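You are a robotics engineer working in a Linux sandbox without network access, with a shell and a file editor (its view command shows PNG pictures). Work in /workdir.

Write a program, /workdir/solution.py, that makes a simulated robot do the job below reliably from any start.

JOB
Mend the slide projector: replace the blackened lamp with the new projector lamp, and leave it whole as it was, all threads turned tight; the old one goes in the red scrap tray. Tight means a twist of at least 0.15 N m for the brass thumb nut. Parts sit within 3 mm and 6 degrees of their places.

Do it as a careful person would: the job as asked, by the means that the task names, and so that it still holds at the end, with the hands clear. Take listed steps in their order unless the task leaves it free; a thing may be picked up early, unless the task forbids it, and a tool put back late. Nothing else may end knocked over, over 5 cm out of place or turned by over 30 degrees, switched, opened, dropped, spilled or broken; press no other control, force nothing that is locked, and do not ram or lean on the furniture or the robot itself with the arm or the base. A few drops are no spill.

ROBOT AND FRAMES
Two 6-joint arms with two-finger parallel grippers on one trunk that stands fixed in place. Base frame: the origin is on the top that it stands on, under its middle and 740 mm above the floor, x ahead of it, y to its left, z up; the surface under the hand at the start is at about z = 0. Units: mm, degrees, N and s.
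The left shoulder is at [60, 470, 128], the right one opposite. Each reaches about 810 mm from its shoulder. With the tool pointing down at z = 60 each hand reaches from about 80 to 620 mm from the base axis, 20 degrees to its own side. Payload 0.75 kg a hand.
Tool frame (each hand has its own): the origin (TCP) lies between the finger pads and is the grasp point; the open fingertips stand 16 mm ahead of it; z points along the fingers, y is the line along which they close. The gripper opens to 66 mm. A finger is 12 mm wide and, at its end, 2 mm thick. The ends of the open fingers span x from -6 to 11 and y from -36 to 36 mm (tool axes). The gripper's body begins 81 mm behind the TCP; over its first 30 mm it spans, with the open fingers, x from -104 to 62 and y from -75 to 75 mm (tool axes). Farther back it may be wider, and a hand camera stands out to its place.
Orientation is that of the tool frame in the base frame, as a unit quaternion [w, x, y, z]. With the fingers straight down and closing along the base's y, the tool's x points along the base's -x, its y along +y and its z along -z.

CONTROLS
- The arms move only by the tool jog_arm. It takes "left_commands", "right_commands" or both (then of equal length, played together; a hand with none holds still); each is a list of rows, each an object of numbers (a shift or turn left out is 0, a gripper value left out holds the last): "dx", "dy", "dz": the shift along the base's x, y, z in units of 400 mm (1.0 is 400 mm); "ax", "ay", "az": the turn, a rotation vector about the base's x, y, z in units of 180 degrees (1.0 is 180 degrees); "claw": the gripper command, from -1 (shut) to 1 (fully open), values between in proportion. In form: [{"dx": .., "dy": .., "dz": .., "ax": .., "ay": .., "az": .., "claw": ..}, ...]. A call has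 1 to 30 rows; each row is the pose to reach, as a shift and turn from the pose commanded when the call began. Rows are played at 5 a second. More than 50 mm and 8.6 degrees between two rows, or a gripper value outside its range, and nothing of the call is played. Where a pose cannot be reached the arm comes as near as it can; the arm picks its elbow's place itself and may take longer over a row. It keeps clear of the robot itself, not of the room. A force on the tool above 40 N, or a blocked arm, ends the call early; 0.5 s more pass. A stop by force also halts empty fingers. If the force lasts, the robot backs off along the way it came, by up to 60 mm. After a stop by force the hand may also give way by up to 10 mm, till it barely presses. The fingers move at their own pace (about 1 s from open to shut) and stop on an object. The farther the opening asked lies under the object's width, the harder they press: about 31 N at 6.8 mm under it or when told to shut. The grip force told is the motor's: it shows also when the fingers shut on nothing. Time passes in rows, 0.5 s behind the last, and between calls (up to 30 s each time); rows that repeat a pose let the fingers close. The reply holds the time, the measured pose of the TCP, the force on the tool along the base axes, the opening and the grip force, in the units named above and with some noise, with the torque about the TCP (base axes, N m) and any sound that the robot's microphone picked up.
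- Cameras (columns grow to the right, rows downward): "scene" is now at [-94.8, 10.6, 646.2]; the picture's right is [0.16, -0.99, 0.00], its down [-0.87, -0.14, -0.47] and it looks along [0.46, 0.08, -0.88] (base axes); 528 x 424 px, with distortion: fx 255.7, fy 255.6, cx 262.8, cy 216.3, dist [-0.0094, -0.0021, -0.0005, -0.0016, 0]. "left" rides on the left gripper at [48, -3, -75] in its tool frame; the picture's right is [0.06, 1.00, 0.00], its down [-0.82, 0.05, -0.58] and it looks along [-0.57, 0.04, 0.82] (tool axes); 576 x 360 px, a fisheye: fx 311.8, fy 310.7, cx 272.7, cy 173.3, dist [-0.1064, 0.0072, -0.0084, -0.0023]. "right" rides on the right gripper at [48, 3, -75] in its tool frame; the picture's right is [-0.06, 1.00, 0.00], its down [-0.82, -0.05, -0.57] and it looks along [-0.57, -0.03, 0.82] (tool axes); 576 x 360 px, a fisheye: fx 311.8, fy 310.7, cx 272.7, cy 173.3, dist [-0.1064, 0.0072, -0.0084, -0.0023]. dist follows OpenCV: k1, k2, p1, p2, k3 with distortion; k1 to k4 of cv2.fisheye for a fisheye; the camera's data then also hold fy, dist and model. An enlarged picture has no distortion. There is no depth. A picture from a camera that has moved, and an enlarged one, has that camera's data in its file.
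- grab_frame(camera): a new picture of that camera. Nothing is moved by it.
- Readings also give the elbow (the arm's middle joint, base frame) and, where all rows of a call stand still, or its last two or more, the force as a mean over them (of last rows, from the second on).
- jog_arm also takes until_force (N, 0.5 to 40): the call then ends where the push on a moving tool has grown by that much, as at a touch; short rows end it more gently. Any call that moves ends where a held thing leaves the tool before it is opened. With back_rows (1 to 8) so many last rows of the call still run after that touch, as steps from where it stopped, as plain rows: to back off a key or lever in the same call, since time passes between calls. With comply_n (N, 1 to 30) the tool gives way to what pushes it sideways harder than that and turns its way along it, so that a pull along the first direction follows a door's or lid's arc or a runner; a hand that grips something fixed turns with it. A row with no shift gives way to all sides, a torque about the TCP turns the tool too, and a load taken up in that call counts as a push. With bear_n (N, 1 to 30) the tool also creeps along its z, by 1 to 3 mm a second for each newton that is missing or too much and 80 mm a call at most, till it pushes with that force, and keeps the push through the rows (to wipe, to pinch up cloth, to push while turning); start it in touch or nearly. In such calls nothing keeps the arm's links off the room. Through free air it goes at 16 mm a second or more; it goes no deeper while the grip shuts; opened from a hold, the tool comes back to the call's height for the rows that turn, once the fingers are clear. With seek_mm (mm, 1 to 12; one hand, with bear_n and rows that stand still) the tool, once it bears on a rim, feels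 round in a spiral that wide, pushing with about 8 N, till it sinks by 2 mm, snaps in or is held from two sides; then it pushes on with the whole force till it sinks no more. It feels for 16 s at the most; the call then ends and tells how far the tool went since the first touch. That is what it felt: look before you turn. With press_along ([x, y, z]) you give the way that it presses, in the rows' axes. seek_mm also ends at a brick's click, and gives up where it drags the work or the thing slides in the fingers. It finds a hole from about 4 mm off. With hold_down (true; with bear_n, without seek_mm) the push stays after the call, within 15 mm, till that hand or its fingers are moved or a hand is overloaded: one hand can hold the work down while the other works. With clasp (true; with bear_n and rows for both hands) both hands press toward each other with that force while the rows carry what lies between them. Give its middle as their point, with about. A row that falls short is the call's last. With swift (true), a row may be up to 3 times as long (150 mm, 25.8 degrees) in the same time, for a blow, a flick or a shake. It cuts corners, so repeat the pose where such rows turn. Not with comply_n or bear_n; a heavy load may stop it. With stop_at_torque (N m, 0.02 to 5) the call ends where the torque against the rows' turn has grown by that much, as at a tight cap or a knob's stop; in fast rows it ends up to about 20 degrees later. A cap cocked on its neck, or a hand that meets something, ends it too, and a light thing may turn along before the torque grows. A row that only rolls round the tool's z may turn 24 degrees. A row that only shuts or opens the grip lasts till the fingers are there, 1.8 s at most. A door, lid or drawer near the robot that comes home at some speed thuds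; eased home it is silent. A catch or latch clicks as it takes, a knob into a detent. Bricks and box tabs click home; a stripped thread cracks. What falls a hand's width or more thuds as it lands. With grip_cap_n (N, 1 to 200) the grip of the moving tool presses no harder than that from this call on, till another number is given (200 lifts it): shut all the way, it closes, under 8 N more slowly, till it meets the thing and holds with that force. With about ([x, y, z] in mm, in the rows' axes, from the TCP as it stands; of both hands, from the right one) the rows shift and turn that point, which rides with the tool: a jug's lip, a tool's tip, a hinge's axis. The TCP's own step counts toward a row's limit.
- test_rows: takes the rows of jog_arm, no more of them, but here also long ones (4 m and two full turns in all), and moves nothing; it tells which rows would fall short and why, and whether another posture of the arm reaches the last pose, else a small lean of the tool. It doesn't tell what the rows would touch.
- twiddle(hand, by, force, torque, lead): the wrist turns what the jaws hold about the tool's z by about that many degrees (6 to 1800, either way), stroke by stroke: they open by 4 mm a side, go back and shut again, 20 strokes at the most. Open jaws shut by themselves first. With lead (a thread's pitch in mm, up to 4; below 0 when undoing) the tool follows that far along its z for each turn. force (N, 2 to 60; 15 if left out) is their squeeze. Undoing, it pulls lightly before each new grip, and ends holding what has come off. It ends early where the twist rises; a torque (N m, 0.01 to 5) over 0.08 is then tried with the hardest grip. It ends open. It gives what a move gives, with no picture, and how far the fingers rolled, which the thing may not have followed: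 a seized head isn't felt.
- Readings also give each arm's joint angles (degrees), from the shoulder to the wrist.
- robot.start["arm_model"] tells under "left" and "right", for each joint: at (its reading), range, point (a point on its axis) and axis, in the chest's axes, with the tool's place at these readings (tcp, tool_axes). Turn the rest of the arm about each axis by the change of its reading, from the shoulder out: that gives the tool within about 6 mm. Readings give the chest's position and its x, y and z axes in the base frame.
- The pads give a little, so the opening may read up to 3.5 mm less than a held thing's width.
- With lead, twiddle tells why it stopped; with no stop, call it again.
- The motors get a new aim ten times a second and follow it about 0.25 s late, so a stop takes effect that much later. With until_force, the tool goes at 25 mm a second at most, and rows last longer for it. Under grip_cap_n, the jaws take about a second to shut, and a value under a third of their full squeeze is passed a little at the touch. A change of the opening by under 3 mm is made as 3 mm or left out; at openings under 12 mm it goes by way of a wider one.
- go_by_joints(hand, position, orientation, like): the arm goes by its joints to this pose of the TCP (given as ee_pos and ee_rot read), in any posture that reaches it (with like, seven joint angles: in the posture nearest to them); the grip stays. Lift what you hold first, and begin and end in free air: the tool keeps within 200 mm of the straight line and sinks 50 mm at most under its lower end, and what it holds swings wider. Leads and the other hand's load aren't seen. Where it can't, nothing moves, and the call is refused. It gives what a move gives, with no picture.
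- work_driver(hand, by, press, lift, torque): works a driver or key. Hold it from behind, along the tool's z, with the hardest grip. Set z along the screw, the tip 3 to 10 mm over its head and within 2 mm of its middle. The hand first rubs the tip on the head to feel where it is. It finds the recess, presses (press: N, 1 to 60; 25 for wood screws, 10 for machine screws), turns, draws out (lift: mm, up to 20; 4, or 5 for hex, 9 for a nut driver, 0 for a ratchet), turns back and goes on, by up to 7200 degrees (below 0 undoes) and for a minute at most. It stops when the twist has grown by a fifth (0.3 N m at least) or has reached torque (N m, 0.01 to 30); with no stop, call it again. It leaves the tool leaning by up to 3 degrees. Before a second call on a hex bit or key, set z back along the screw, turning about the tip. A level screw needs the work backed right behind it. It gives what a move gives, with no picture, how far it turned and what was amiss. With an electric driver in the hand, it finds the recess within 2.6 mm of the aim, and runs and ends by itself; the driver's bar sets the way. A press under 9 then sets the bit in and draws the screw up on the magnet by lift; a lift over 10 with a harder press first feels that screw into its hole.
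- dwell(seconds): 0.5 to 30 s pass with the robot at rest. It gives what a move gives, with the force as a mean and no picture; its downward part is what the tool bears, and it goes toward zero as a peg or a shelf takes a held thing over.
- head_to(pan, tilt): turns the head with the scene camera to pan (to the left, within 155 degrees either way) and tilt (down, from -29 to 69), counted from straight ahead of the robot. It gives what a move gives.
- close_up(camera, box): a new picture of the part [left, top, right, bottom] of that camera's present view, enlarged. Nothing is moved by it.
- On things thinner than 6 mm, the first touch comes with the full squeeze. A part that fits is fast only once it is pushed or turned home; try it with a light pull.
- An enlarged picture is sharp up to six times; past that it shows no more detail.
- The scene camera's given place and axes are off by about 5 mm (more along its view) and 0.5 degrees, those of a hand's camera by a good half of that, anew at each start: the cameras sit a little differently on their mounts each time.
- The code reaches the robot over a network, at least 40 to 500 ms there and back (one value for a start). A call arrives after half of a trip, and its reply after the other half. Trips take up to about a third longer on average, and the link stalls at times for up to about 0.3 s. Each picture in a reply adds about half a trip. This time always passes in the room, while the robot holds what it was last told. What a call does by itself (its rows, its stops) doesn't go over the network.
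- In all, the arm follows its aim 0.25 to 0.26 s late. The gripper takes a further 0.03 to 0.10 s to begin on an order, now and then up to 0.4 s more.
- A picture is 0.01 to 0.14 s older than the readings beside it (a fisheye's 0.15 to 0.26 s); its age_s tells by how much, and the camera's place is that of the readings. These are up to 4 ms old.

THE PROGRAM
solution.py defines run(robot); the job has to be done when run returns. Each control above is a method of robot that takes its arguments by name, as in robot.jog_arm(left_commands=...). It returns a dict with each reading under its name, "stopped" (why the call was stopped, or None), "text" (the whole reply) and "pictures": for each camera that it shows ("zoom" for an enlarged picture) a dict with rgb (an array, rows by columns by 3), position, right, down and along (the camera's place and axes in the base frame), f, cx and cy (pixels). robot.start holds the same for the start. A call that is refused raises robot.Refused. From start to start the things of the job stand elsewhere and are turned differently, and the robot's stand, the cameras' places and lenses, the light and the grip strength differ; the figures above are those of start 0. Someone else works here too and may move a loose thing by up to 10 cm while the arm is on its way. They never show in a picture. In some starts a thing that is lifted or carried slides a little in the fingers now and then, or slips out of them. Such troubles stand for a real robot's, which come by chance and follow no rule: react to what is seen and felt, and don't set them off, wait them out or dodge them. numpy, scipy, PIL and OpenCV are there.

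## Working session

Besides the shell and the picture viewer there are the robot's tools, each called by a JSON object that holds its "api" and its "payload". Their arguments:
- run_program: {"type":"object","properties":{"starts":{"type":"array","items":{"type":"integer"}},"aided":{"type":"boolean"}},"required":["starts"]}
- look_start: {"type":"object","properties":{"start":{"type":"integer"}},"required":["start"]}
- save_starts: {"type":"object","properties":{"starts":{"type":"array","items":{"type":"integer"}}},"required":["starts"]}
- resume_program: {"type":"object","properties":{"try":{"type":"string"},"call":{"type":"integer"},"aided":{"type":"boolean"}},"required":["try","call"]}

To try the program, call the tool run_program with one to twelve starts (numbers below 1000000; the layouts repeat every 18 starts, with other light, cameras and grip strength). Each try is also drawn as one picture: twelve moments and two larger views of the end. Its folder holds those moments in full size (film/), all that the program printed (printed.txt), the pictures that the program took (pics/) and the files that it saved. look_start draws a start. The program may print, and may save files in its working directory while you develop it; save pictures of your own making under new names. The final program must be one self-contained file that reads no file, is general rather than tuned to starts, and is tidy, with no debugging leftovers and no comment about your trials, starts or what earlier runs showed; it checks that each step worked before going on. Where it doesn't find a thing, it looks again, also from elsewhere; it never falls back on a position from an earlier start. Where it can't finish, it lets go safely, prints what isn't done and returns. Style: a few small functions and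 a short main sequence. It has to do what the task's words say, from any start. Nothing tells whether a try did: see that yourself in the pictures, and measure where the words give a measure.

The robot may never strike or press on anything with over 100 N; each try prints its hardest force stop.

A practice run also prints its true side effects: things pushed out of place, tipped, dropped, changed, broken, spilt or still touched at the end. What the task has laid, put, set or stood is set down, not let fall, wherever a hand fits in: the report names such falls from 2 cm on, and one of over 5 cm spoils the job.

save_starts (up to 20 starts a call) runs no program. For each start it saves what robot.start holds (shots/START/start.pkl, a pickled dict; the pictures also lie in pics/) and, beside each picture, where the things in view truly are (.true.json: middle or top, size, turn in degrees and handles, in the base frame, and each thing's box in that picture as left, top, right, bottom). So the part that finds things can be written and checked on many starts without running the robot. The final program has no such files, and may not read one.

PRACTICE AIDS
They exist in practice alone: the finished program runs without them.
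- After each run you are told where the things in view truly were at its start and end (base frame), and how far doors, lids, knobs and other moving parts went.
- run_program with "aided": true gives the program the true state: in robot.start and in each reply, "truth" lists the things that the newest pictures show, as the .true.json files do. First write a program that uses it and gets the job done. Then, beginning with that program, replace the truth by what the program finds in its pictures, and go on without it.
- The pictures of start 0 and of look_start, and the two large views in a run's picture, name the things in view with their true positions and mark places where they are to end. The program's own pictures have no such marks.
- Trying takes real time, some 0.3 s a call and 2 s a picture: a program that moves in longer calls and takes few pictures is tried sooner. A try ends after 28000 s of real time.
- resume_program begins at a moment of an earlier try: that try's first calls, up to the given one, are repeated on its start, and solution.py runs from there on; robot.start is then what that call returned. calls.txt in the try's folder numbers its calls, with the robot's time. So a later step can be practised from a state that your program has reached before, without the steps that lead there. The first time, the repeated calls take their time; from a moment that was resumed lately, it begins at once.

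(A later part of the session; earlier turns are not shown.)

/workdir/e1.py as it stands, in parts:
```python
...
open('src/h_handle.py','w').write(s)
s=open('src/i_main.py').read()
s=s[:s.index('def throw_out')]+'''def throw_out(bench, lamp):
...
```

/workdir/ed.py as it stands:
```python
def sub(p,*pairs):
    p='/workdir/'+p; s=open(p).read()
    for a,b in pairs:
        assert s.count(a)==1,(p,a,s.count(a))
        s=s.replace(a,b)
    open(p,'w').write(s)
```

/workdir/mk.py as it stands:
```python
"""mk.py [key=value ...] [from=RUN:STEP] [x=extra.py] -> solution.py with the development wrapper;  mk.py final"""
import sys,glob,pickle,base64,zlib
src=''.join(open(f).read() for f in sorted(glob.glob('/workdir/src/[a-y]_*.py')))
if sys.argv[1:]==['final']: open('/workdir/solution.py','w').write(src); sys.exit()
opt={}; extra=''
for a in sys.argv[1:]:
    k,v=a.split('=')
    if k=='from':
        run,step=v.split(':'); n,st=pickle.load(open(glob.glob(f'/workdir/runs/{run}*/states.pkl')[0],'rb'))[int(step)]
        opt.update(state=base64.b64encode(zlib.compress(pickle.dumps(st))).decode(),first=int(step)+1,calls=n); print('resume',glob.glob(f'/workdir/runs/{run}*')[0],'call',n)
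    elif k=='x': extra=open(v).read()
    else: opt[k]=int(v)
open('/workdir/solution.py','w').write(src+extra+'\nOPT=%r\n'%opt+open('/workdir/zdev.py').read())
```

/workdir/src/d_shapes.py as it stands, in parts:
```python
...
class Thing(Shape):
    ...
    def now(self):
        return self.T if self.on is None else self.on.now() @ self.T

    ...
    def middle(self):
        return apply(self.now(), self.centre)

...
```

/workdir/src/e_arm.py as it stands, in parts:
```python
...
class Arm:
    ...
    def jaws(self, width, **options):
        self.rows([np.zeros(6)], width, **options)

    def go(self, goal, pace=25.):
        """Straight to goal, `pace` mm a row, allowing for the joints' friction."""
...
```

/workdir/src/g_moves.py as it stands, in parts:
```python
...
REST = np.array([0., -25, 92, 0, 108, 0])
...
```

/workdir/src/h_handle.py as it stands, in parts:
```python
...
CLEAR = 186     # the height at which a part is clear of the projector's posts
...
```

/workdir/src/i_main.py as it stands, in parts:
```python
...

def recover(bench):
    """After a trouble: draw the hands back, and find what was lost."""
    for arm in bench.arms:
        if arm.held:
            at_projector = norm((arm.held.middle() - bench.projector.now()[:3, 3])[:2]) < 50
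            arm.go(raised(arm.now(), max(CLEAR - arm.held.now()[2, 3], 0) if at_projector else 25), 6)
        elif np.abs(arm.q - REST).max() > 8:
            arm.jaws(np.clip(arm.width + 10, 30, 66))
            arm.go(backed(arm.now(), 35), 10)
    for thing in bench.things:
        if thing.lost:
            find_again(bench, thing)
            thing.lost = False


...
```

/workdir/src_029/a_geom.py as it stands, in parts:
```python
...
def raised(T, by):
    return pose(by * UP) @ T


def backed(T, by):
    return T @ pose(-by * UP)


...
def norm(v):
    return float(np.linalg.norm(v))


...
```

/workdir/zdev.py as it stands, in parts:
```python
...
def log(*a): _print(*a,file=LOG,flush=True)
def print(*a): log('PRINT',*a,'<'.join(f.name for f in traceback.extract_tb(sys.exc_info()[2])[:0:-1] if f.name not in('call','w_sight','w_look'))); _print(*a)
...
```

View /workdir/runs/033_start31/film.png

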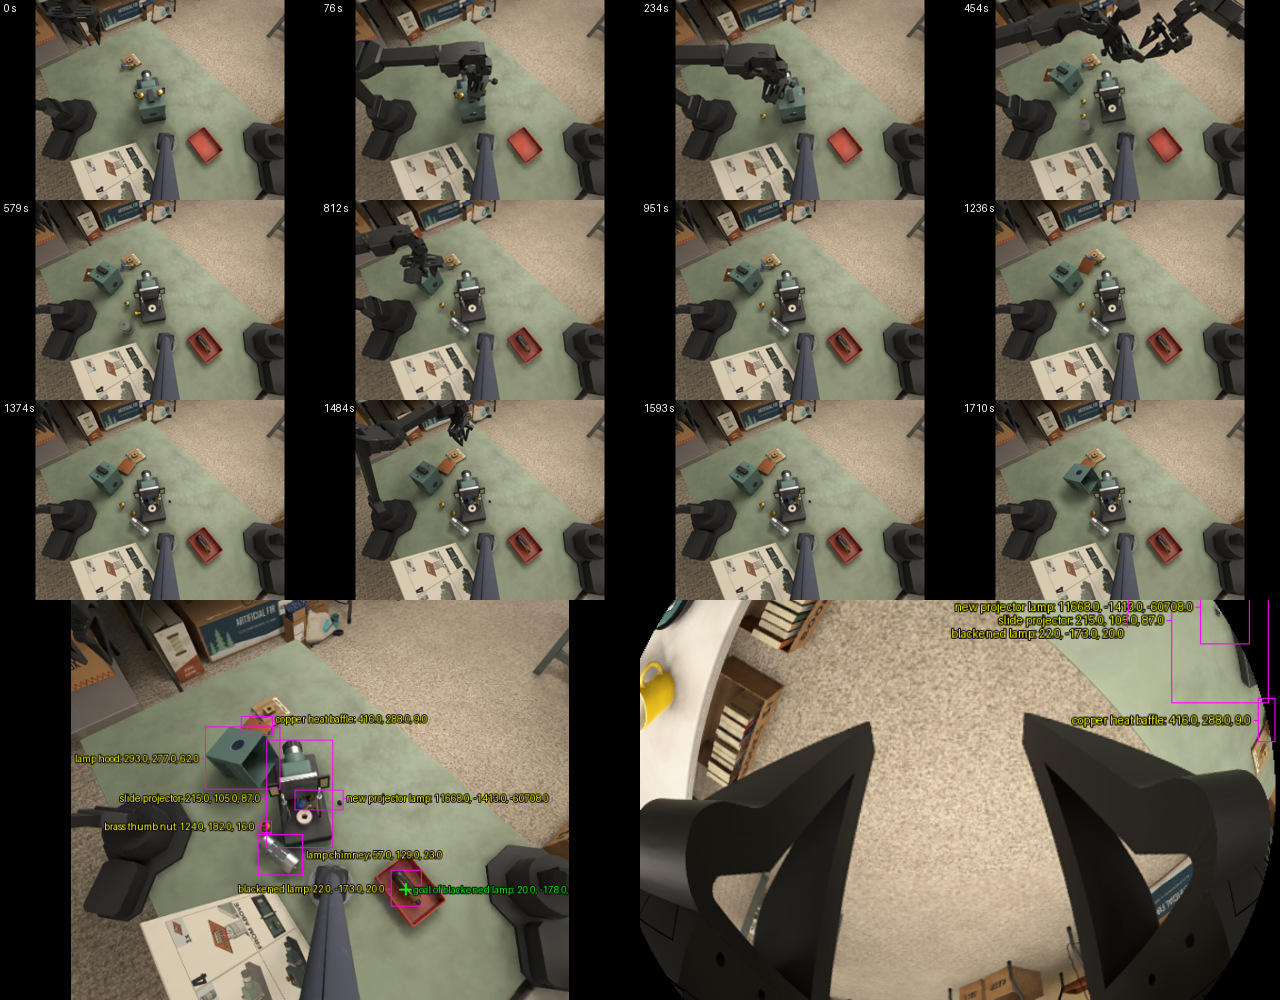

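```bash
cd /workdir && cat > /tmp/e.py <<'EOF'
from ed import sub
sub('src/i_main.py',
("""    for arm in bench.arms:
        if arm.held:
            at_projector = norm((arm.held.middle() - bench.projector.now()[:3, 3])[:2]) < 50
            arm.go(raised(arm.now(), max(CLEAR - arm.held.now()[2, 3], 0) if at_projector else 25), 6)
        elif np.abs(arm.q - REST).max() > 8:
            arm.jaws(np.clip(arm.width + 10, 30, 66))
            arm.go(backed(arm.now(), 35), 10)
    for thing in bench.things:
""","""    for arm in bench.arms:
        with suppress(Trouble):
            back_off(bench, arm)
    for thing in bench.things:
"""),
("""def recover(bench):
""","""def back_off(bench, arm):
    if arm.held:
        at_projector = norm((arm.held.middle() - bench.projector.now()[:3, 3])[:2]) < 50
        arm.go(raised(arm.now(), max(CLEAR - arm.held.now()[2, 3], 0) if at_projector else 25), 6)
    elif np.abs(arm.q - REST).max() > 8:
        arm.jaws(np.clip(arm.width + 10, 30, 66))
        arm.go(backed(arm.now(), 35), 10)


def recover(bench):
"""))
EOF
python3 /tmp/e.py; python3 mk.py raw=1 tries=4; cat > sum.sh <<'EOF'
#!/bin/bash
# sum.sh RUN : one-screen summary of each start
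for d in /workdir/runs/$1*; do python3 - $d <<'PY'
import sys,re
d=sys.argv[1]; L=open(d+'/log.txt').read().split('\n'); step=0; out=[]; tw=[]; last={}; worst=0
for l in L:
    if l.startswith('====='): step=l.split()[2]
    if l.startswith('PRINT') and 'Done.' not in l: out.append(f'  s{step} '+l[6:170])
    if l.startswith('TIGHTEN'): tw.append(f'{step}:{float(l.split()[1]):.2f}')
    if l.startswith('MISFIT'): worst=max(worst,float(re.search(r'\[ *([0-9.]+)',l).group(1)))
    if 'jaws<grasp' in l: last={}
    m=re.search(r'-> (.*?) \[.*inhand \[([^\]]*)\]',l)
    if m:
        v=[float(x) for x in m.group(2).split()]
        if m.group(1) in last and abs(v[2]-last[m.group(1)][2])>2.5: out.append(f'  s{step} slide {m.group(1)} {last[m.group(1)][2]} -> {v[2]}')
        last[m.group(1)]=v
    if l.startswith('END'): end=l
print(d.split('/')[-1],end,'misfit',worst,'twists',' '.join(tw),'refused',sum(l.startswith('REFUSED') for l in L)); print(*out,sep='\n') if out else 0
PY
done
EOF
chmod +x sum.sh; python3 -c "print([s%18 for s in (1006,1007,1008,1009,2000,3009,4004,5011,6001,7008,8002,9011)])"
```

```text
[16, 17, 0, 1, 2, 3, 8, 7, 7, 6, 10, 11]
```

{"api": "run_program", "payload": {"starts": [1006,1007,1008,1009,2000,3009,4004,5011,6001,7008,8002,9011], "aided": true}}

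```text
start 1006: the program ran to its end; ended at 1136 s after 857 calls; force stops 0; side effects: none; picture: runs/034_start1006/film.png
truly, at the start (base frame, mm): slide projector middle [199.0, -66.0, 87.0], turned -49.0 degrees; lamp hood middle [155.0, -16.0, 107.0], turned -49.0 degrees; new projector lamp middle [103.0, -280.0, 24.0], turned -77.0 degrees; brass thumb nut middle [127.0, -41.0, 178.0], turned -49.0 degrees; brass thumb nut middle [184.0, 9.0, 178.0], turned -49.0 degrees; scrap top [51.0, 254.0, 4.0], turned -85.0 degrees; projector leaflet middle [389.0, 338.0, 133.0], turned -93.0 degrees; spare lamp parts board middle [111.0, -311.0, 11.0], turned -114.0 degrees; typewriter 1 key middle [385.0, 822.0, 78.0], slid to -0.0 (shut 0.0, open 10.0)
truly, at the end (base frame, mm): slide projector middle [199.0, -66.0, 87.0], turned -49.0 degrees; lamp hood middle [156.0, -15.0, 106.0], turned -50.0 degrees; brass thumb nut middle [127.0, -41.0, 178.0], turned -11.0 degrees; brass thumb nut middle [184.0, 9.0, 178.0], turned -57.0 degrees; blackened lamp middle [53.0, 253.0, 20.0], turned 5.0 degrees; scrap top [51.0, 253.0, 4.0], turned -85.0 degrees; projector leaflet middle [389.0, 338.0, 133.0], turned -93.0 degrees; spare lamp parts board middle [111.0, -312.0, 11.0], turned -114.0 degrees
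truly, parts that move: typewriter 1 key slides from 0 (shut) to 10 (open) mm: -0 at the start, -0 to -0 on the way, -0 at the end
Trouble: the fingers met something at the hood
Trouble: the fingers met something at the hood
Trouble: the heat baffle does not sit right
Trouble: the heat baffle does not sit right
Trouble: the fingers met something at the hood
Trouble: the thumb nut does not sit right
Done.

start 1007: the program ran to its end; ended at 1049 s after 816 calls; force stops 0; side effects: none; picture: runs/034_start1007/film.png
truly, at the start (base frame, mm): slide projector middle [160.0, 110.0, 87.0], turned -81.0 degrees; lamp hood middle [150.0, 176.0, 107.0], turned -81.0 degrees; new projector lamp middle [177.0, -152.0, 16.0], turned -74.0 degrees; brass thumb nut middle [112.0, 170.0, 178.0], turned -81.0 degrees; brass thumb nut middle [187.0, 181.0, 178.0], turned -81.0 degrees; scrap top [226.0, 348.0, 4.0], turned -114.0 degrees; projector leaflet middle [550.0, 386.0, 133.0], turned -98.0 degrees; spare lamp parts board middle [233.0, -308.0, 11.0], turned -79.0 degrees; red scrap tray middle [226.0, 348.0, 15.0], turned -114.0 degrees
truly, at the end (base frame, mm): slide projector middle [160.0, 110.0, 87.0], turned -81.0 degrees; lamp hood middle [151.0, 175.0, 106.0], turned -81.0 degrees; new projector lamp middle [150.0, 176.0, 79.0], turned -117.0 degrees; brass thumb nut middle [113.0, 170.0, 178.0], turned -39.0 degrees; brass thumb nut middle [188.0, 181.0, 178.0], turned -48.0 degrees; blackened lamp middle [220.0, 345.0, 20.0], turned 141.0 degrees; scrap top [226.0, 348.0, 4.0], turned -114.0 degrees; red scrap tray middle [226.0, 348.0, 15.0], turned -114.0 degrees; spare lamp parts board middle [233.0, -308.0, 11.0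], turned -79.0 degrees; projector leaflet middle [550.0, 386.0, 133.0], turned -98.0 degrees
truly, parts that move: toaster browning dial turns from 0 (shut) to 250 (open) degrees: 100 at the start, 100 to 100 on the way, 100 at the end; toaster cancel button slides from 0 (shut) to 2 (open) mm: -0 at the start, -0 to -0 on the way, -0 at the end; toaster lever slides from 0 (shut) to 76 (open) mm: -0 at the start, -0 to -0 on the way, -0 at the end
Trouble: the new lamp is not where it should be
Trouble: the heat baffle is not where it should be
Trouble: the heat baffle does not sit right
Trouble: the hood does not sit right
Done.

start 1008: the program ran to its end; ended at 814 s after 595 calls; force stops 0; side effects: none; picture: runs/034_start1008/film.png
truly, at the start (base frame, mm): slide projector middle [149.0, 99.0, 87.0], turned -87.0 degrees; lamp hood middle [146.0, 164.0, 107.0], turned -87.0 degrees; new projector lamp middle [234.0, -230.0, 24.0], turned -48.0 degrees; brass thumb nut middle [108.0, 163.0, 178.0], turned -87.0 degrees; brass thumb nut middle [184.0, 166.0, 178.0], turned -87.0 degrees; scrap top [260.0, 330.0, 4.0], turned -104.0 degrees; red scrap tray middle [260.0, 330.0, 15.0], turned -104.0 degrees; projector leaflet middle [563.0, 394.0, 133.0], turned -96.0 degrees; spare lamp parts board middle [268.0, -240.0, 11.0], turned -69.0 degrees
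truly, at the end (base frame, mm): slide projector middle [151.0, 98.0, 87.0], turned -88.0 degrees; lamp hood middle [150.0, 164.0, 106.0], turned -88.0 degrees; new projector lamp middle [149.0, 164.0, 79.0], turned -33.0 degrees; brass thumb nut middle [111.0, 163.0, 178.0], turned -65.0 degrees; brass thumb nut middle [187.0, 165.0, 178.0], turned -60.0 degrees; blackened lamp middle [266.0, 323.0, 20.0], turned 150.0 degrees; scrap top [260.0, 329.0, 4.0], turned -104.0 degrees; red scrap tray middle [260.0, 329.0, 15.0], turned -104.0 degrees; projector leaflet middle [563.0, 394.0, 133.0], turned -96.0 degrees; spare lamp parts board middle [268.0, -240.0, 11.0], turned -69.0 degrees
truly, parts that move: toaster browning dial turns from 0 (shut) to 250 (open) degrees: 100 at the start, 100 to 100 on the way, 100 at the end; toaster cancel button slides from 0 (shut) to 2 (open) mm: -0 at the start, -0 to -0 on the way, -0 at the end
Done.

start 1009: the program ran to its end; ended at 1073 s after 625 calls; force stops 0; side effects: none; picture: runs/034_start1009/film.png
truly, at the start (base frame, mm): slide projector middle [185.0, 13.0, 87.0], turned -84.0 degrees; lamp hood middle [179.0, 79.0, 107.0], turned -84.0 degrees; new projector lamp middle [196.0, -228.0, 24.0], turned -127.0 degrees; brass thumb nut middle [141.0, 75.0, 178.0], turned -84.0 degrees; brass thumb nut middle [217.0, 83.0, 178.0], turned -84.0 degrees; scrap top [173.0, 290.0, 4.0], turned -111.0 degrees; red scrap tray middle [173.0, 290.0, 15.0], turned -111.0 degrees; projector leaflet middle [555.0, 399.0, 133.0], turned -96.0 degrees; spare lamp parts board middle [169.0, -263.0, 11.0], turned -74.0 degrees
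truly, at the end (base frame, mm): slide projector middle [186.0, 13.0, 87.0], turned -84.0 degrees; lamp hood middle [180.0, 80.0, 106.0], turned -84.0 degrees; new projector lamp middle [179.0, 79.0, 79.0], turned -2.0 degrees; brass thumb nut middle [141.0, 75.0, 178.0], turned -159.0 degrees; brass thumb nut middle [217.0, 82.0, 178.0], turned -42.0 degrees; blackened lamp middle [172.0, 288.0, 20.0], turned 142.0 degrees; scrap top [173.0, 290.0, 4.0], turned -111.0 degrees; projector leaflet middle [555.0, 399.0, 133.0], turned -96.0 degrees; red scrap tray middle [173.0, 290.0, 15.0], turned -111.0 degrees; spare lamp parts board middle [170.0, -263.0, 11.0], turned -74.0 degrees
truly, parts that move: toaster browning dial turns from 0 (shut) to 250 (open) degrees: 100 at the start, 100 to 100 on the way, 100 at the end
Done.

start 2000: the program ran to its end; ended at 940 s after 600 calls; force stops 0; side effects: none; picture: runs/034_start2000/film.png
truly, at the start (base frame, mm): slide projector middle [246.0, 37.0, 87.0], turned -114.0 degrees; lamp hood middle [273.0, 97.0, 107.0], turned -114.0 degrees; new projector lamp middle [270.0, -278.0, 24.0], turned 91.0 degrees; brass thumb nut middle [239.0, 113.0, 178.0], turned -114.0 degrees; brass thumb nut middle [308.0, 81.0, 178.0], turned -114.0 degrees; scrap top [223.0, 345.0, 4.0], turned -68.0 degrees; red scrap tray middle [223.0, 345.0, 15.0], turned -68.0 degrees; spare lamp parts board middle [233.0, -244.0, 11.0], turned -77.0 degrees; projector leaflet middle [543.0, 413.0, 133.0], turned -89.0 degrees
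truly, at the end (base frame, mm): slide projector middle [246.0, 37.0, 87.0], turned -114.0 degrees; lamp hood middle [273.0, 97.0, 106.0], turned -114.0 degrees; new projector lamp middle [273.0, 97.0, 79.0], turned -32.0 degrees; brass thumb nut middle [239.0, 113.0, 178.0], turned -75.0 degrees; brass thumb nut middle [308.0, 81.0, 178.0], turned -117.0 degrees; blackened lamp middle [225.0, 349.0, 20.0], turned -23.0 degrees; scrap top [224.0, 345.0, 4.0], turned -68.0 degrees; red scrap tray middle [224.0, 345.0, 15.0], turned -68.0 degrees; projector leaflet middle [543.0, 413.0, 133.0], turned -89.0 degrees; spare lamp parts board middle [233.0, -244.0, 11.0], turned -77.0 degrees
truly, parts that move: toaster browning dial turns from 0 (shut) to 250 (open) degrees: 100 at the start, 100 to 100 on the way, 100 at the end; toaster cancel button slides from 0 (shut) to 2 (open) mm: -0 at the start, -0 to -0 on the way, -0 at the end
Done.

start 3009: the program ran to its end; ended at 1128 s after 662 calls; force stops 0; side effects: none; picture: runs/034_start3009/film.png
truly, at the start (base frame, mm): slide projector middle [161.0, 0.0, 87.0], turned -79.0 degrees; lamp hood middle [149.0, 65.0, 107.0], turned -79.0 degrees; new projector lamp middle [92.0, -307.0, 24.0], turned -164.0 degrees; brass thumb nut middle [111.0, 58.0, 178.0], turned -79.0 degrees; brass thumb nut middle [186.0, 72.0, 178.0], turned -79.0 degrees; scrap top [70.0, 252.0, 4.0], turned -116.0 degrees; projector leaflet middle [407.0, 361.0, 133.0], turned -88.0 degrees; red scrap tray middle [70.0, 252.0, 15.0], turned -116.0 degrees; spare lamp parts board middle [117.0, -282.0, 11.0], turned -102.0 degrees
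truly, at the end (base frame, mm): slide projector middle [161.0, 0.0, 87.0], turned -79.0 degrees; lamp hood middle [150.0, 65.0, 106.0], turned -79.0 degrees; brass thumb nut middle [111.0, 58.0, 178.0], turned -71.0 degrees; brass thumb nut middle [186.0, 72.0, 178.0], turned -80.0 degrees; blackened lamp middle [79.0, 250.0, 20.0], turned -56.0 degrees; scrap top [70.0, 252.0, 4.0], turned -116.0 degrees; projector leaflet middle [407.0, 361.0, 133.0], turned -88.0 degrees; spare lamp parts board middle [117.0, -282.0, 11.0], turned -102.0 degrees
Done.

start 4004: the program ran to its end; ended at 272 s after 196 calls; force stops 0; side effects: none; picture: runs/034_start4004/film.png
truly, at the start (base frame, mm): slide projector middle [291.0, 11.0, 87.0], turned 102.0 degrees; lamp hood middle [304.0, -53.0, 107.0], turned 102.0 degrees; new projector lamp middle [316.0, 172.0, 16.0], turned -130.0 degrees; brass thumb nut middle [341.0, -46.0, 178.0], turned 102.0 degrees; brass thumb nut middle [267.0, -61.0, 178.0], turned 102.0 degrees; scrap top [41.0, -166.0, 4.0], turned 72.0 degrees; red scrap tray middle [41.0, -166.0, 15.0], turned 72.0 degrees; spare lamp parts board middle [442.0, 297.0, 11.0], turned 18.0 degrees
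truly, at the end (base frame, mm): slide projector middle [291.0, 11.0, 87.0], turned 102.0 degrees; copper heat baffle middle [304.0, -54.0, 147.0], turned 102.0 degrees; lamp hood middle [306.0, -53.0, 107.0], turned 102.0 degrees; new projector lamp middle [316.0, 172.0, 16.0], turned -130.0 degrees; brass thumb nut middle [338.0, -179.0, 16.0], turned 157.0 degrees; brass thumb nut middle [259.0, -197.0, 16.0], turned 155.0 degrees; scrap top [41.0, -166.0, 4.0], turned 72.0 degrees; spare lamp parts board middle [442.0, 297.0, 11.0], turned 18.0 degrees
Trouble: the fingers met something at the hood
Trouble: the fingers met something at the hood
Trouble: the fingers met something at the hood
Trouble: the fingers met something at the hood
Not done: take off the hood, take off the heat baffle, take off the chimney, scrap the old lamp, fit the new lamp, fit the chimney, fit the heat baffle, fit the hood, fit the thumb nut, fit the thumb nut, draw back

start 5011: the program ran to its end; ended at 944 s after 704 calls; force stops 0; side effects: none; picture: runs/034_start5011/film.png
truly, at the start (base frame, mm): slide projector middle [258.0, 19.0, 87.0], turned -130.0 degrees; lamp hood middle [300.0, 70.0, 107.0], turned -130.0 degrees; new projector lamp middle [165.0, -312.0, 24.0], turned 67.0 degrees; brass thumb nut middle [270.0, 94.0, 178.0], turned -130.0 degrees; brass thumb nut middle [329.0, 46.0, 178.0], turned -130.0 degrees; scrap top [105.0, 289.0, 4.0], turned -129.0 degrees; red scrap tray middle [105.0, 289.0, 15.0], turned -129.0 degrees; spare lamp parts board middle [145.0, -270.0, 11.0], turned -101.0 degrees; projector leaflet middle [469.0, 402.0, 133.0], turned -95.0 degrees
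truly, at the end (base frame, mm): slide projector middle [258.0, 19.0, 87.0], turned -130.0 degrees; copper heat baffle middle [300.0, 70.0, 147.0], turned -130.0 degrees; lamp hood middle [300.0, 69.0, 106.0], turned -129.0 degrees; brass thumb nut middle [270.0, 94.0, 178.0], turned -93.0 degrees; brass thumb nut middle [329.0, 46.0, 178.0], turned -83.0 degrees; blackened lamp middle [108.0, 293.0, 20.0], turned -55.0 degrees; scrap top [105.0, 289.0, 4.0], turned -129.0 degrees; projector leaflet middle [469.0, 402.0, 133.0], turned -95.0 degrees; spare lamp parts board middle [145.0, -270.0, 11.0], turned -101.0 degrees; red scrap tray middle [105.0, 289.0, 15.0], turned -129.0 degrees
truly, parts that move: typewriter 1 key slides from 0 (shut) to 10 (open) mm: -0 at the start, -0 to -0 on the way, -0 at the end; typewriter Q key slides from 0 (shut) to 10 (open) mm: -0 at the start, -0 to -0 on the way, -0 at the end; typewriter 2 key slides from 0 (shut) to 10 (open) mm: -0 at the start, -0 to -0 on the way, -0 at the end; typewriter A key slides from 0 (shut) to 10 (open) mm: -0 at the start, -0 to -0 on the way, -0 at the end; typewriter W key slides from 0 (shut) to 10 (open) mm: -0 at the start, -0 to -0 on the way, -0 at the end; typewriter 3 key slides from 0 (shut) to 10 (open) mm: -0 at the start, -0 to -0 on the way, -0 at the end; typewriter S key slides from 0 (shut) to 10 (open) mm: -0 at the start, -0 to -0 on the way, -0 at the end; typewriter Z key slides from 0 (shut) to 10 (open) mm: -0 at the start, -0 to -0 on the way, -0 at the end
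Done.

start 6001: the program ran to its end; ended at 1054 s after 700 calls; force stops 0; side effects: none; picture: runs/034_start6001/film.png
truly, at the start (base frame, mm): slide projector middle [258.0, 19.0, 87.0], turned -130.0 degrees; lamp hood middle [300.0, 70.0, 107.0], turned -130.0 degrees; new projector lamp middle [165.0, -312.0, 24.0], turned 67.0 degrees; brass thumb nut middle [270.0, 94.0, 178.0], turned -130.0 degrees; brass thumb nut middle [329.0, 46.0, 178.0], turned -130.0 degrees; scrap top [105.0, 289.0, 4.0], turned -129.0 degrees; red scrap tray middle [105.0, 289.0, 15.0], turned -129.0 degrees; spare lamp parts board middle [145.0, -270.0, 11.0], turned -101.0 degrees; projector leaflet middle [469.0, 402.0, 133.0], turned -95.0 degrees
truly, at the end (base frame, mm): slide projector middle [258.0, 19.0, 87.0], turned -130.0 degrees; lamp hood middle [301.0, 69.0, 106.0], turned -130.0 degrees; new projector lamp middle [300.0, 70.0, 79.0], turned -25.0 degrees; brass thumb nut middle [271.0, 94.0, 178.0], turned 149.0 degrees; brass thumb nut middle [329.0, 46.0, 178.0], turned -133.0 degrees; blackened lamp middle [109.0, 284.0, 20.0], turned -52.0 degrees; scrap top [105.0, 289.0, 4.0], turned -129.0 degrees; projector leaflet middle [469.0, 402.0, 133.0], turned -95.0 degrees; spare lamp parts board middle [145.0, -270.0, 11.0], turned -102.0 degrees; red scrap tray middle [105.0, 289.0, 15.0], turned -129.0 degrees
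Done.

start 7008: the program ran to its end; ended at 948 s after 722 calls; force stops 0; side effects: none; picture: runs/034_start7008/film.png
truly, at the start (base frame, mm): slide projector middle [221.0, -26.0, 87.0], turned -120.0 degrees; lamp hood middle [254.0, 31.0, 107.0], turned -120.0 degrees; new projector lamp middle [275.0, -318.0, 24.0], turned 139.0 degrees; brass thumb nut middle [222.0, 50.0, 178.0], turned -120.0 degrees; brass thumb nut middle [287.0, 12.0, 178.0], turned -120.0 degrees; scrap top [203.0, 387.0, 4.0], turned -119.0 degrees; spare lamp parts board middle [243.0, -279.0, 11.0], turned -103.0 degrees; red scrap tray middle [203.0, 387.0, 15.0], turned -119.0 degrees
truly, at the end (base frame, mm): slide projector middle [221.0, -26.0, 87.0], turned -120.0 degrees; lamp hood middle [254.0, 30.0, 106.0], turned -120.0 degrees; new projector lamp middle [254.0, 31.0, 79.0], turned -73.0 degrees; brass thumb nut middle [222.0, 50.0, 178.0], turned -88.0 degrees; brass thumb nut middle [287.0, 12.0, 178.0], turned -97.0 degrees; blackened lamp middle [192.0, 388.0, 20.0], turned -29.0 degrees; scrap top [203.0, 387.0, 4.0], turned -119.0 degrees; red scrap tray middle [203.0, 387.0, 15.0], turned -119.0 degrees; projector leaflet middle [540.0, 409.0, 133.0], turned -90.0 degrees; spare lamp parts board middle [243.0, -279.0, 11.0], turned -103.0 degrees
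truly, parts that move: toaster browning dial turns from 0 (shut) to 250 (open) degrees: 100 at the start, 100 to 100 on the way, 100 at the end; toaster cancel button slides from 0 (shut) to 2 (open) mm: -0 at the start, -0 to -0 on the way, -0 at the end
Done.

start 8002: the program ran to its end; ended at 1025 s after 710 calls; force stops 0; side effects: none; picture: runs/034_start8002/film.png
truly, at the start (base frame, mm): slide projector middle [189.0, -67.0, 87.0], turned 69.0 degrees; lamp hood middle [166.0, -128.0, 107.0], turned 69.0 degrees; new projector lamp middle [203.0, 292.0, 24.0], turned 88.0 degrees; brass thumb nut middle [202.0, -142.0, 178.0], turned 69.0 degrees; brass thumb nut middle [131.0, -115.0, 178.0], turned 69.0 degrees; scrap top [224.0, -307.0, 4.0], turned 59.0 degrees; red scrap tray middle [224.0, -307.0, 15.0], turned 59.0 degrees; spare lamp parts board middle [202.0, 247.0, 11.0], turned 107.0 degrees
truly, at the end (base frame, mm): slide projector middle [189.0, -67.0, 87.0], turned 69.0 degrees; lamp hood middle [167.0, -129.0, 106.0], turned 68.0 degrees; new projector lamp middle [166.0, -128.0, 79.0], turned 83.0 degrees; brass thumb nut middle [202.0, -142.0, 178.0], turned 108.0 degrees; brass thumb nut middle [131.0, -115.0, 178.0], turned 110.0 degrees; blackened lamp middle [227.0, -299.0, 20.0], turned 14.0 degrees; scrap top [224.0, -307.0, 4.0], turned 59.0 degrees; red scrap tray middle [224.0, -307.0, 15.0], turned 59.0 degrees; toaster browning dial middle [320.0, -732.0, 38.0], turned to 100.0 degrees (shut 0.0, open 250.0); spare lamp parts board middle [202.0, 247.0, 11.0], turned 107.0 degrees; toaster cancel button middle [380.0, -735.0, 38.0], slid to -0.0 (shut 0.0, open 2.0); toaster lever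 middle [350.0, -841.0, 126.0], slid to -0.0 (shut 0.0, open 76.0)
truly, parts that move: toaster browning dial turns from 0 (shut) to 250 (open) degrees: 100 at the start, 100 to 100 on the way, 100 at the end; toaster cancel button slides from 0 (shut) to 2 (open) mm: -0 at the start, -0 to -0 on the way, -0 at the end; toaster lever slides from 0 (shut) to 76 (open) mm: -0 at the start, -0 to -0 on the way, -0 at the end; kettle switch turns from 0 (shut) to 14 (open) degrees: 0 at the start, 0 to 0 on the way, 0 at the end
Trouble: the heat baffle does not sit right
Done.

start 9011: the program ran to its end; ended at 986 s after 751 calls; force stops 0; side effects: none; picture: runs/034_start9011/film.png
truly, at the start (base frame, mm): slide projector middle [253.0, 118.0, 87.0], turned 13.0 degrees; lamp hood middle [189.0, 103.0, 107.0], turned 13.0 degrees; new projector lamp middle [335.0, 381.0, 16.0], turned -60.0 degrees; brass thumb nut middle [197.0, 66.0, 178.0], turned 13.0 degrees; brass thumb nut middle [180.0, 140.0, 178.0], turned 13.0 degrees; scrap top [61.0, -152.0, 4.0], turned 82.0 degrees; spare lamp parts board middle [433.0, 258.0, 11.0], turned 56.0 degrees
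truly, at the end (base frame, mm): slide projector middle [253.0, 118.0, 87.0], turned 13.0 degrees; lamp hood middle [189.0, 103.0, 106.0], turned 14.0 degrees; new projector lamp middle [189.0, 103.0, 79.0], turned 10.0 degrees; brass thumb nut middle [197.0, 66.0, 178.0], turned 48.0 degrees; brass thumb nut middle [180.0, 140.0, 178.0], turned 52.0 degrees; blackened lamp middle [36.0, -153.0, 20.0], turned 172.0 degrees; scrap top [61.0, -151.0, 4.0], turned 82.0 degrees; spare lamp parts board middle [433.0, 258.0, 11.0], turned 56.0 degrees
truly, parts that move: toaster cancel button slides from 0 (shut) to 2 (open) mm: -0 at the start, -0 to -0 on the way, -0 at the end; toaster browning dial turns from 0 (shut) to 250 (open) degrees: 100 at the start, 100 to 100 on the way, 100 at the end
Trouble: the projector is not to be found
Done.
```

```bash
cd /workdir && ./sum.sh 034
```

```text
034_start1006 END t 1136.0 cpu 36 misfit 19.5 twists 11:0.16 11:0.28 11:0.28 12:0.34 refused 0
  s3 Trouble: the fingers met something at the hood grip<pick<take_off
  s3 Trouble: the fingers met something at the hood grip<pick<take_off
  s3 slide hood 131.3 -> 134.9
  s9 Trouble: the heat baffle does not sit right put_on
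  s9 Trouble: the heat baffle does not sit right put_on
  s10 Trouble: the fingers met something at the hood grip<pick<pick_up<fetch<put_on
  s11 Trouble: the thumb nut does not sit right put_on
034_start1007 END t 1049.0 cpu 32 misfit 13.3 twists 11:0.30 12:0.26 12:0.24 12:0.28 refused 0
  s7 Trouble: the new lamp is not where it should be lose<by_joints<swing<swing<hand_over<fetch<put_on
  s9 Trouble: the heat baffle is not where it should be lose<rows<go<lift_out<pick<pick_up<fetch<put_on
  s9 Trouble: the heat baffle does not sit right put_on
  s10 Trouble: the hood does not sit right put_on
034_start1008 END t 813.9 cpu 36 misfit 1.2 twists 11:0.28 12:0.31 refused 0
  s4 slide heat baffle 1.2 -> 3.8
  s7 slide new lamp 40.6 -> 36.3
034_start1009 END t 1073.0 cpu 23 misfit 1.2 twists 11:0.29 12:0.24 12:0.30 refused 0
  s7 slide new lamp 18.8 -> 15.2
034_start2000 END t 939.9 cpu 24 misfit 1.1 twists 11:0.31 12:0.28 refused 1
  s7 slide new lamp 37.8 -> 34.2
034_start3009 END t 1127.8 cpu 30 misfit 1.0 twists 11:0.24 11:0.23 11:0.22 12:0.29 refused 0
034_start4004 END t 271.5 cpu 11 misfit 0 twists  refused 0
  s2 slide thumb nut 15.1 -> 9.5
  s3 Trouble: the fingers met something at the hood grip<pick<take_off
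  s3 Trouble: the fingers met something at the hood grip<pick<take_off
  s3 Trouble: the fingers met something at the hood grip<pick<take_off
  s3 Trouble: the fingers met something at the hood grip<pick<take_off
  s4 Not done: take off the hood, take off the heat baffle, take off the chimney, scrap the old lamp, fit the new lamp, fit the chimney, fit the heat baffle, fit the hoo
034_start5011 END t 943.5 cpu 38 misfit 1.2 twists 11:0.18 11:0.27 12:0.26 12:0.26 12:0.30 refused 0
034_start6001 END t 1054.1 cpu 29 misfit 1.5 twists 11:0.24 11:0.29 12:0.27 refused 0
  s7 slide new lamp 35.4 -> 32.8
  s7 slide new lamp 65.8 -> 70.0
034_start7008 END t 947.7 cpu 25 misfit 1.6 twists 11:0.22 11:0.20 11:0.34 12:0.23 12:0.24 12:0.29 refused 3
  s7 slide new lamp 35.6 -> 32.0
034_start8002 END t 1024.9 cpu 43 misfit 8.1 twists 11:0.26 12:0.23 12:0.26 12:0.28 refused 1
  s9 Trouble: the heat baffle does not sit right put_on
034_start9011 END t 985.8 cpu 98 misfit 1.2 twists 11:0.28 12:0.25 12:0.32 refused 0
  s0 Trouble: the projector is not to be found find<survey<prepare
  s6 slide old lamp 61.4 -> 54.9
```

```bash
cd /workdir && ls && wc -l src/*.py && ./sum.sh 034 | head -120
```

```text
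batool.py
dev.py
e1.py
e2.py
ed.py
exp_common.py
fake.py
fits.py
lg.sh
mk.py
mkdrop.sh
mkexp.sh
mkres.py
mont.py
o1.txt
o2.txt
off.py
old
pics
runs
shots
solution.py
src
src_024
src_029
start0
sum.sh
t1.py
t10.py
t11.py
t12.py
t2.py
t3.py
t4.py
t5.py
t6.py
t7.py
t8.py
t9.py
x1.py
x2.py
x3.py
x4.py
x5.py
x6.py
xdrop.py
zdev.py
  142 src/a_geom.py
  321 src/b_fit.py
   59 src/c_kin.py
  183 src/d_shapes.py
  313 src/e_arm.py
  222 src/f_bench.py
  182 src/g_moves.py
  418 src/h_handle.py
  111 src/i_main.py
 1951 total
034_start1006 END t 1136.0 cpu 36 misfit 19.5 twists 11:0.16 11:0.28 11:0.28 12:0.34 refused 0
  s3 Trouble: the fingers met something at the hood grip<pick<take_off
  s3 Trouble: the fingers met something at the hood grip<pick<take_off
  s3 slide hood 131.3 -> 134.9
  s9 Trouble: the heat baffle does not sit right put_on
  s9 Trouble: the heat baffle does not sit right put_on
  s10 Trouble: the fingers met something at the hood grip<pick<pick_up<fetch<put_on
  s11 Trouble: the thumb nut does not sit right put_on
034_start1007 END t 1049.0 cpu 32 misfit 13.3 twists 11:0.30 12:0.26 12:0.24 12:0.28 refused 0
  s7 Trouble: the new lamp is not where it should be lose<by_joints<swing<swing<hand_over<fetch<put_on
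  s9 Trouble: the heat baffle is not where it should be lose<rows<go<lift_out<pick<pick_up<fetch<put_on
  s9 Trouble: the heat baffle does not sit right put_on
  s10 Trouble: the hood does not sit right put_on
034_start1008 END t 813.9 cpu 36 misfit 1.2 twists 11:0.28 12:0.31 refused 0
  s4 slide heat baffle 1.2 -> 3.8
  s7 slide new lamp 40.6 -> 36.3
034_start1009 END t 1073.0 cpu 23 misfit 1.2 twists 11:0.29 12:0.24 12:0.30 refused 0
  s7 slide new lamp 18.8 -> 15.2
034_start2000 END t 939.9 cpu 24 misfit 1.1 twists 11:0.31 12:0.28 refused 1
  s7 slide new lamp 37.8 -> 34.2
034_start3009 END t 1127.8 cpu 30 misfit 1.0 twists 11:0.24 11:0.23 11:0.22 12:0.29 refused 0
034_start4004 END t 271.5 cpu 11 misfit 0 twists  refused 0
  s2 slide thumb nut 15.1 -> 9.5
  s3 Trouble: the fingers met something at the hood grip<pick<take_off
  s3 Trouble: the fingers met something at the hood grip<pick<take_off
  s3 Trouble: the fingers met something at the hood grip<pick<take_off
  s3 Trouble: the fingers met something at the hood grip<pick<take_off
  s4 Not done: take off the hood, take off the heat baffle, take off the chimney, scrap the old lamp, fit the new lamp, fit the chimney, fit the heat baffle, fit the hoo
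034_start5011 END t 943.5 cpu 38 misfit 1.2 twists 11:0.18 11:0.27 12:0.26 12:0.26 12:0.30 refused 0
034_start6001 END t 1054.1 cpu 29 misfit 1.5 twists 11:0.24 11:0.29 12:0.27 refused 0
  s7 slide new lamp 35.4 -> 32.8
  s7 slide new lamp 65.8 -> 70.0
034_start7008 END t 947.7 cpu 25 misfit 1.6 twists 11:0.22 11:0.20 11:0.34 12:0.23 12:0.24 12:0.29 refused 3
  s7 slide new lamp 35.6 -> 32.0
034_start8002 END t 1024.9 cpu 43 misfit 8.1 twists 11:0.26 12:0.23 12:0.26 12:0.28 refused 1
  s9 Trouble: the heat baffle does not sit right put_on
034_start9011 END t 985.8 cpu 98 misfit 1.2 twists 11:0.28 12:0.25 12:0.32 refused 0
  s0 Trouble: the projector is not to be found find<survey<prepare
  s6 slide old lamp 61.4 -> 54.9
```

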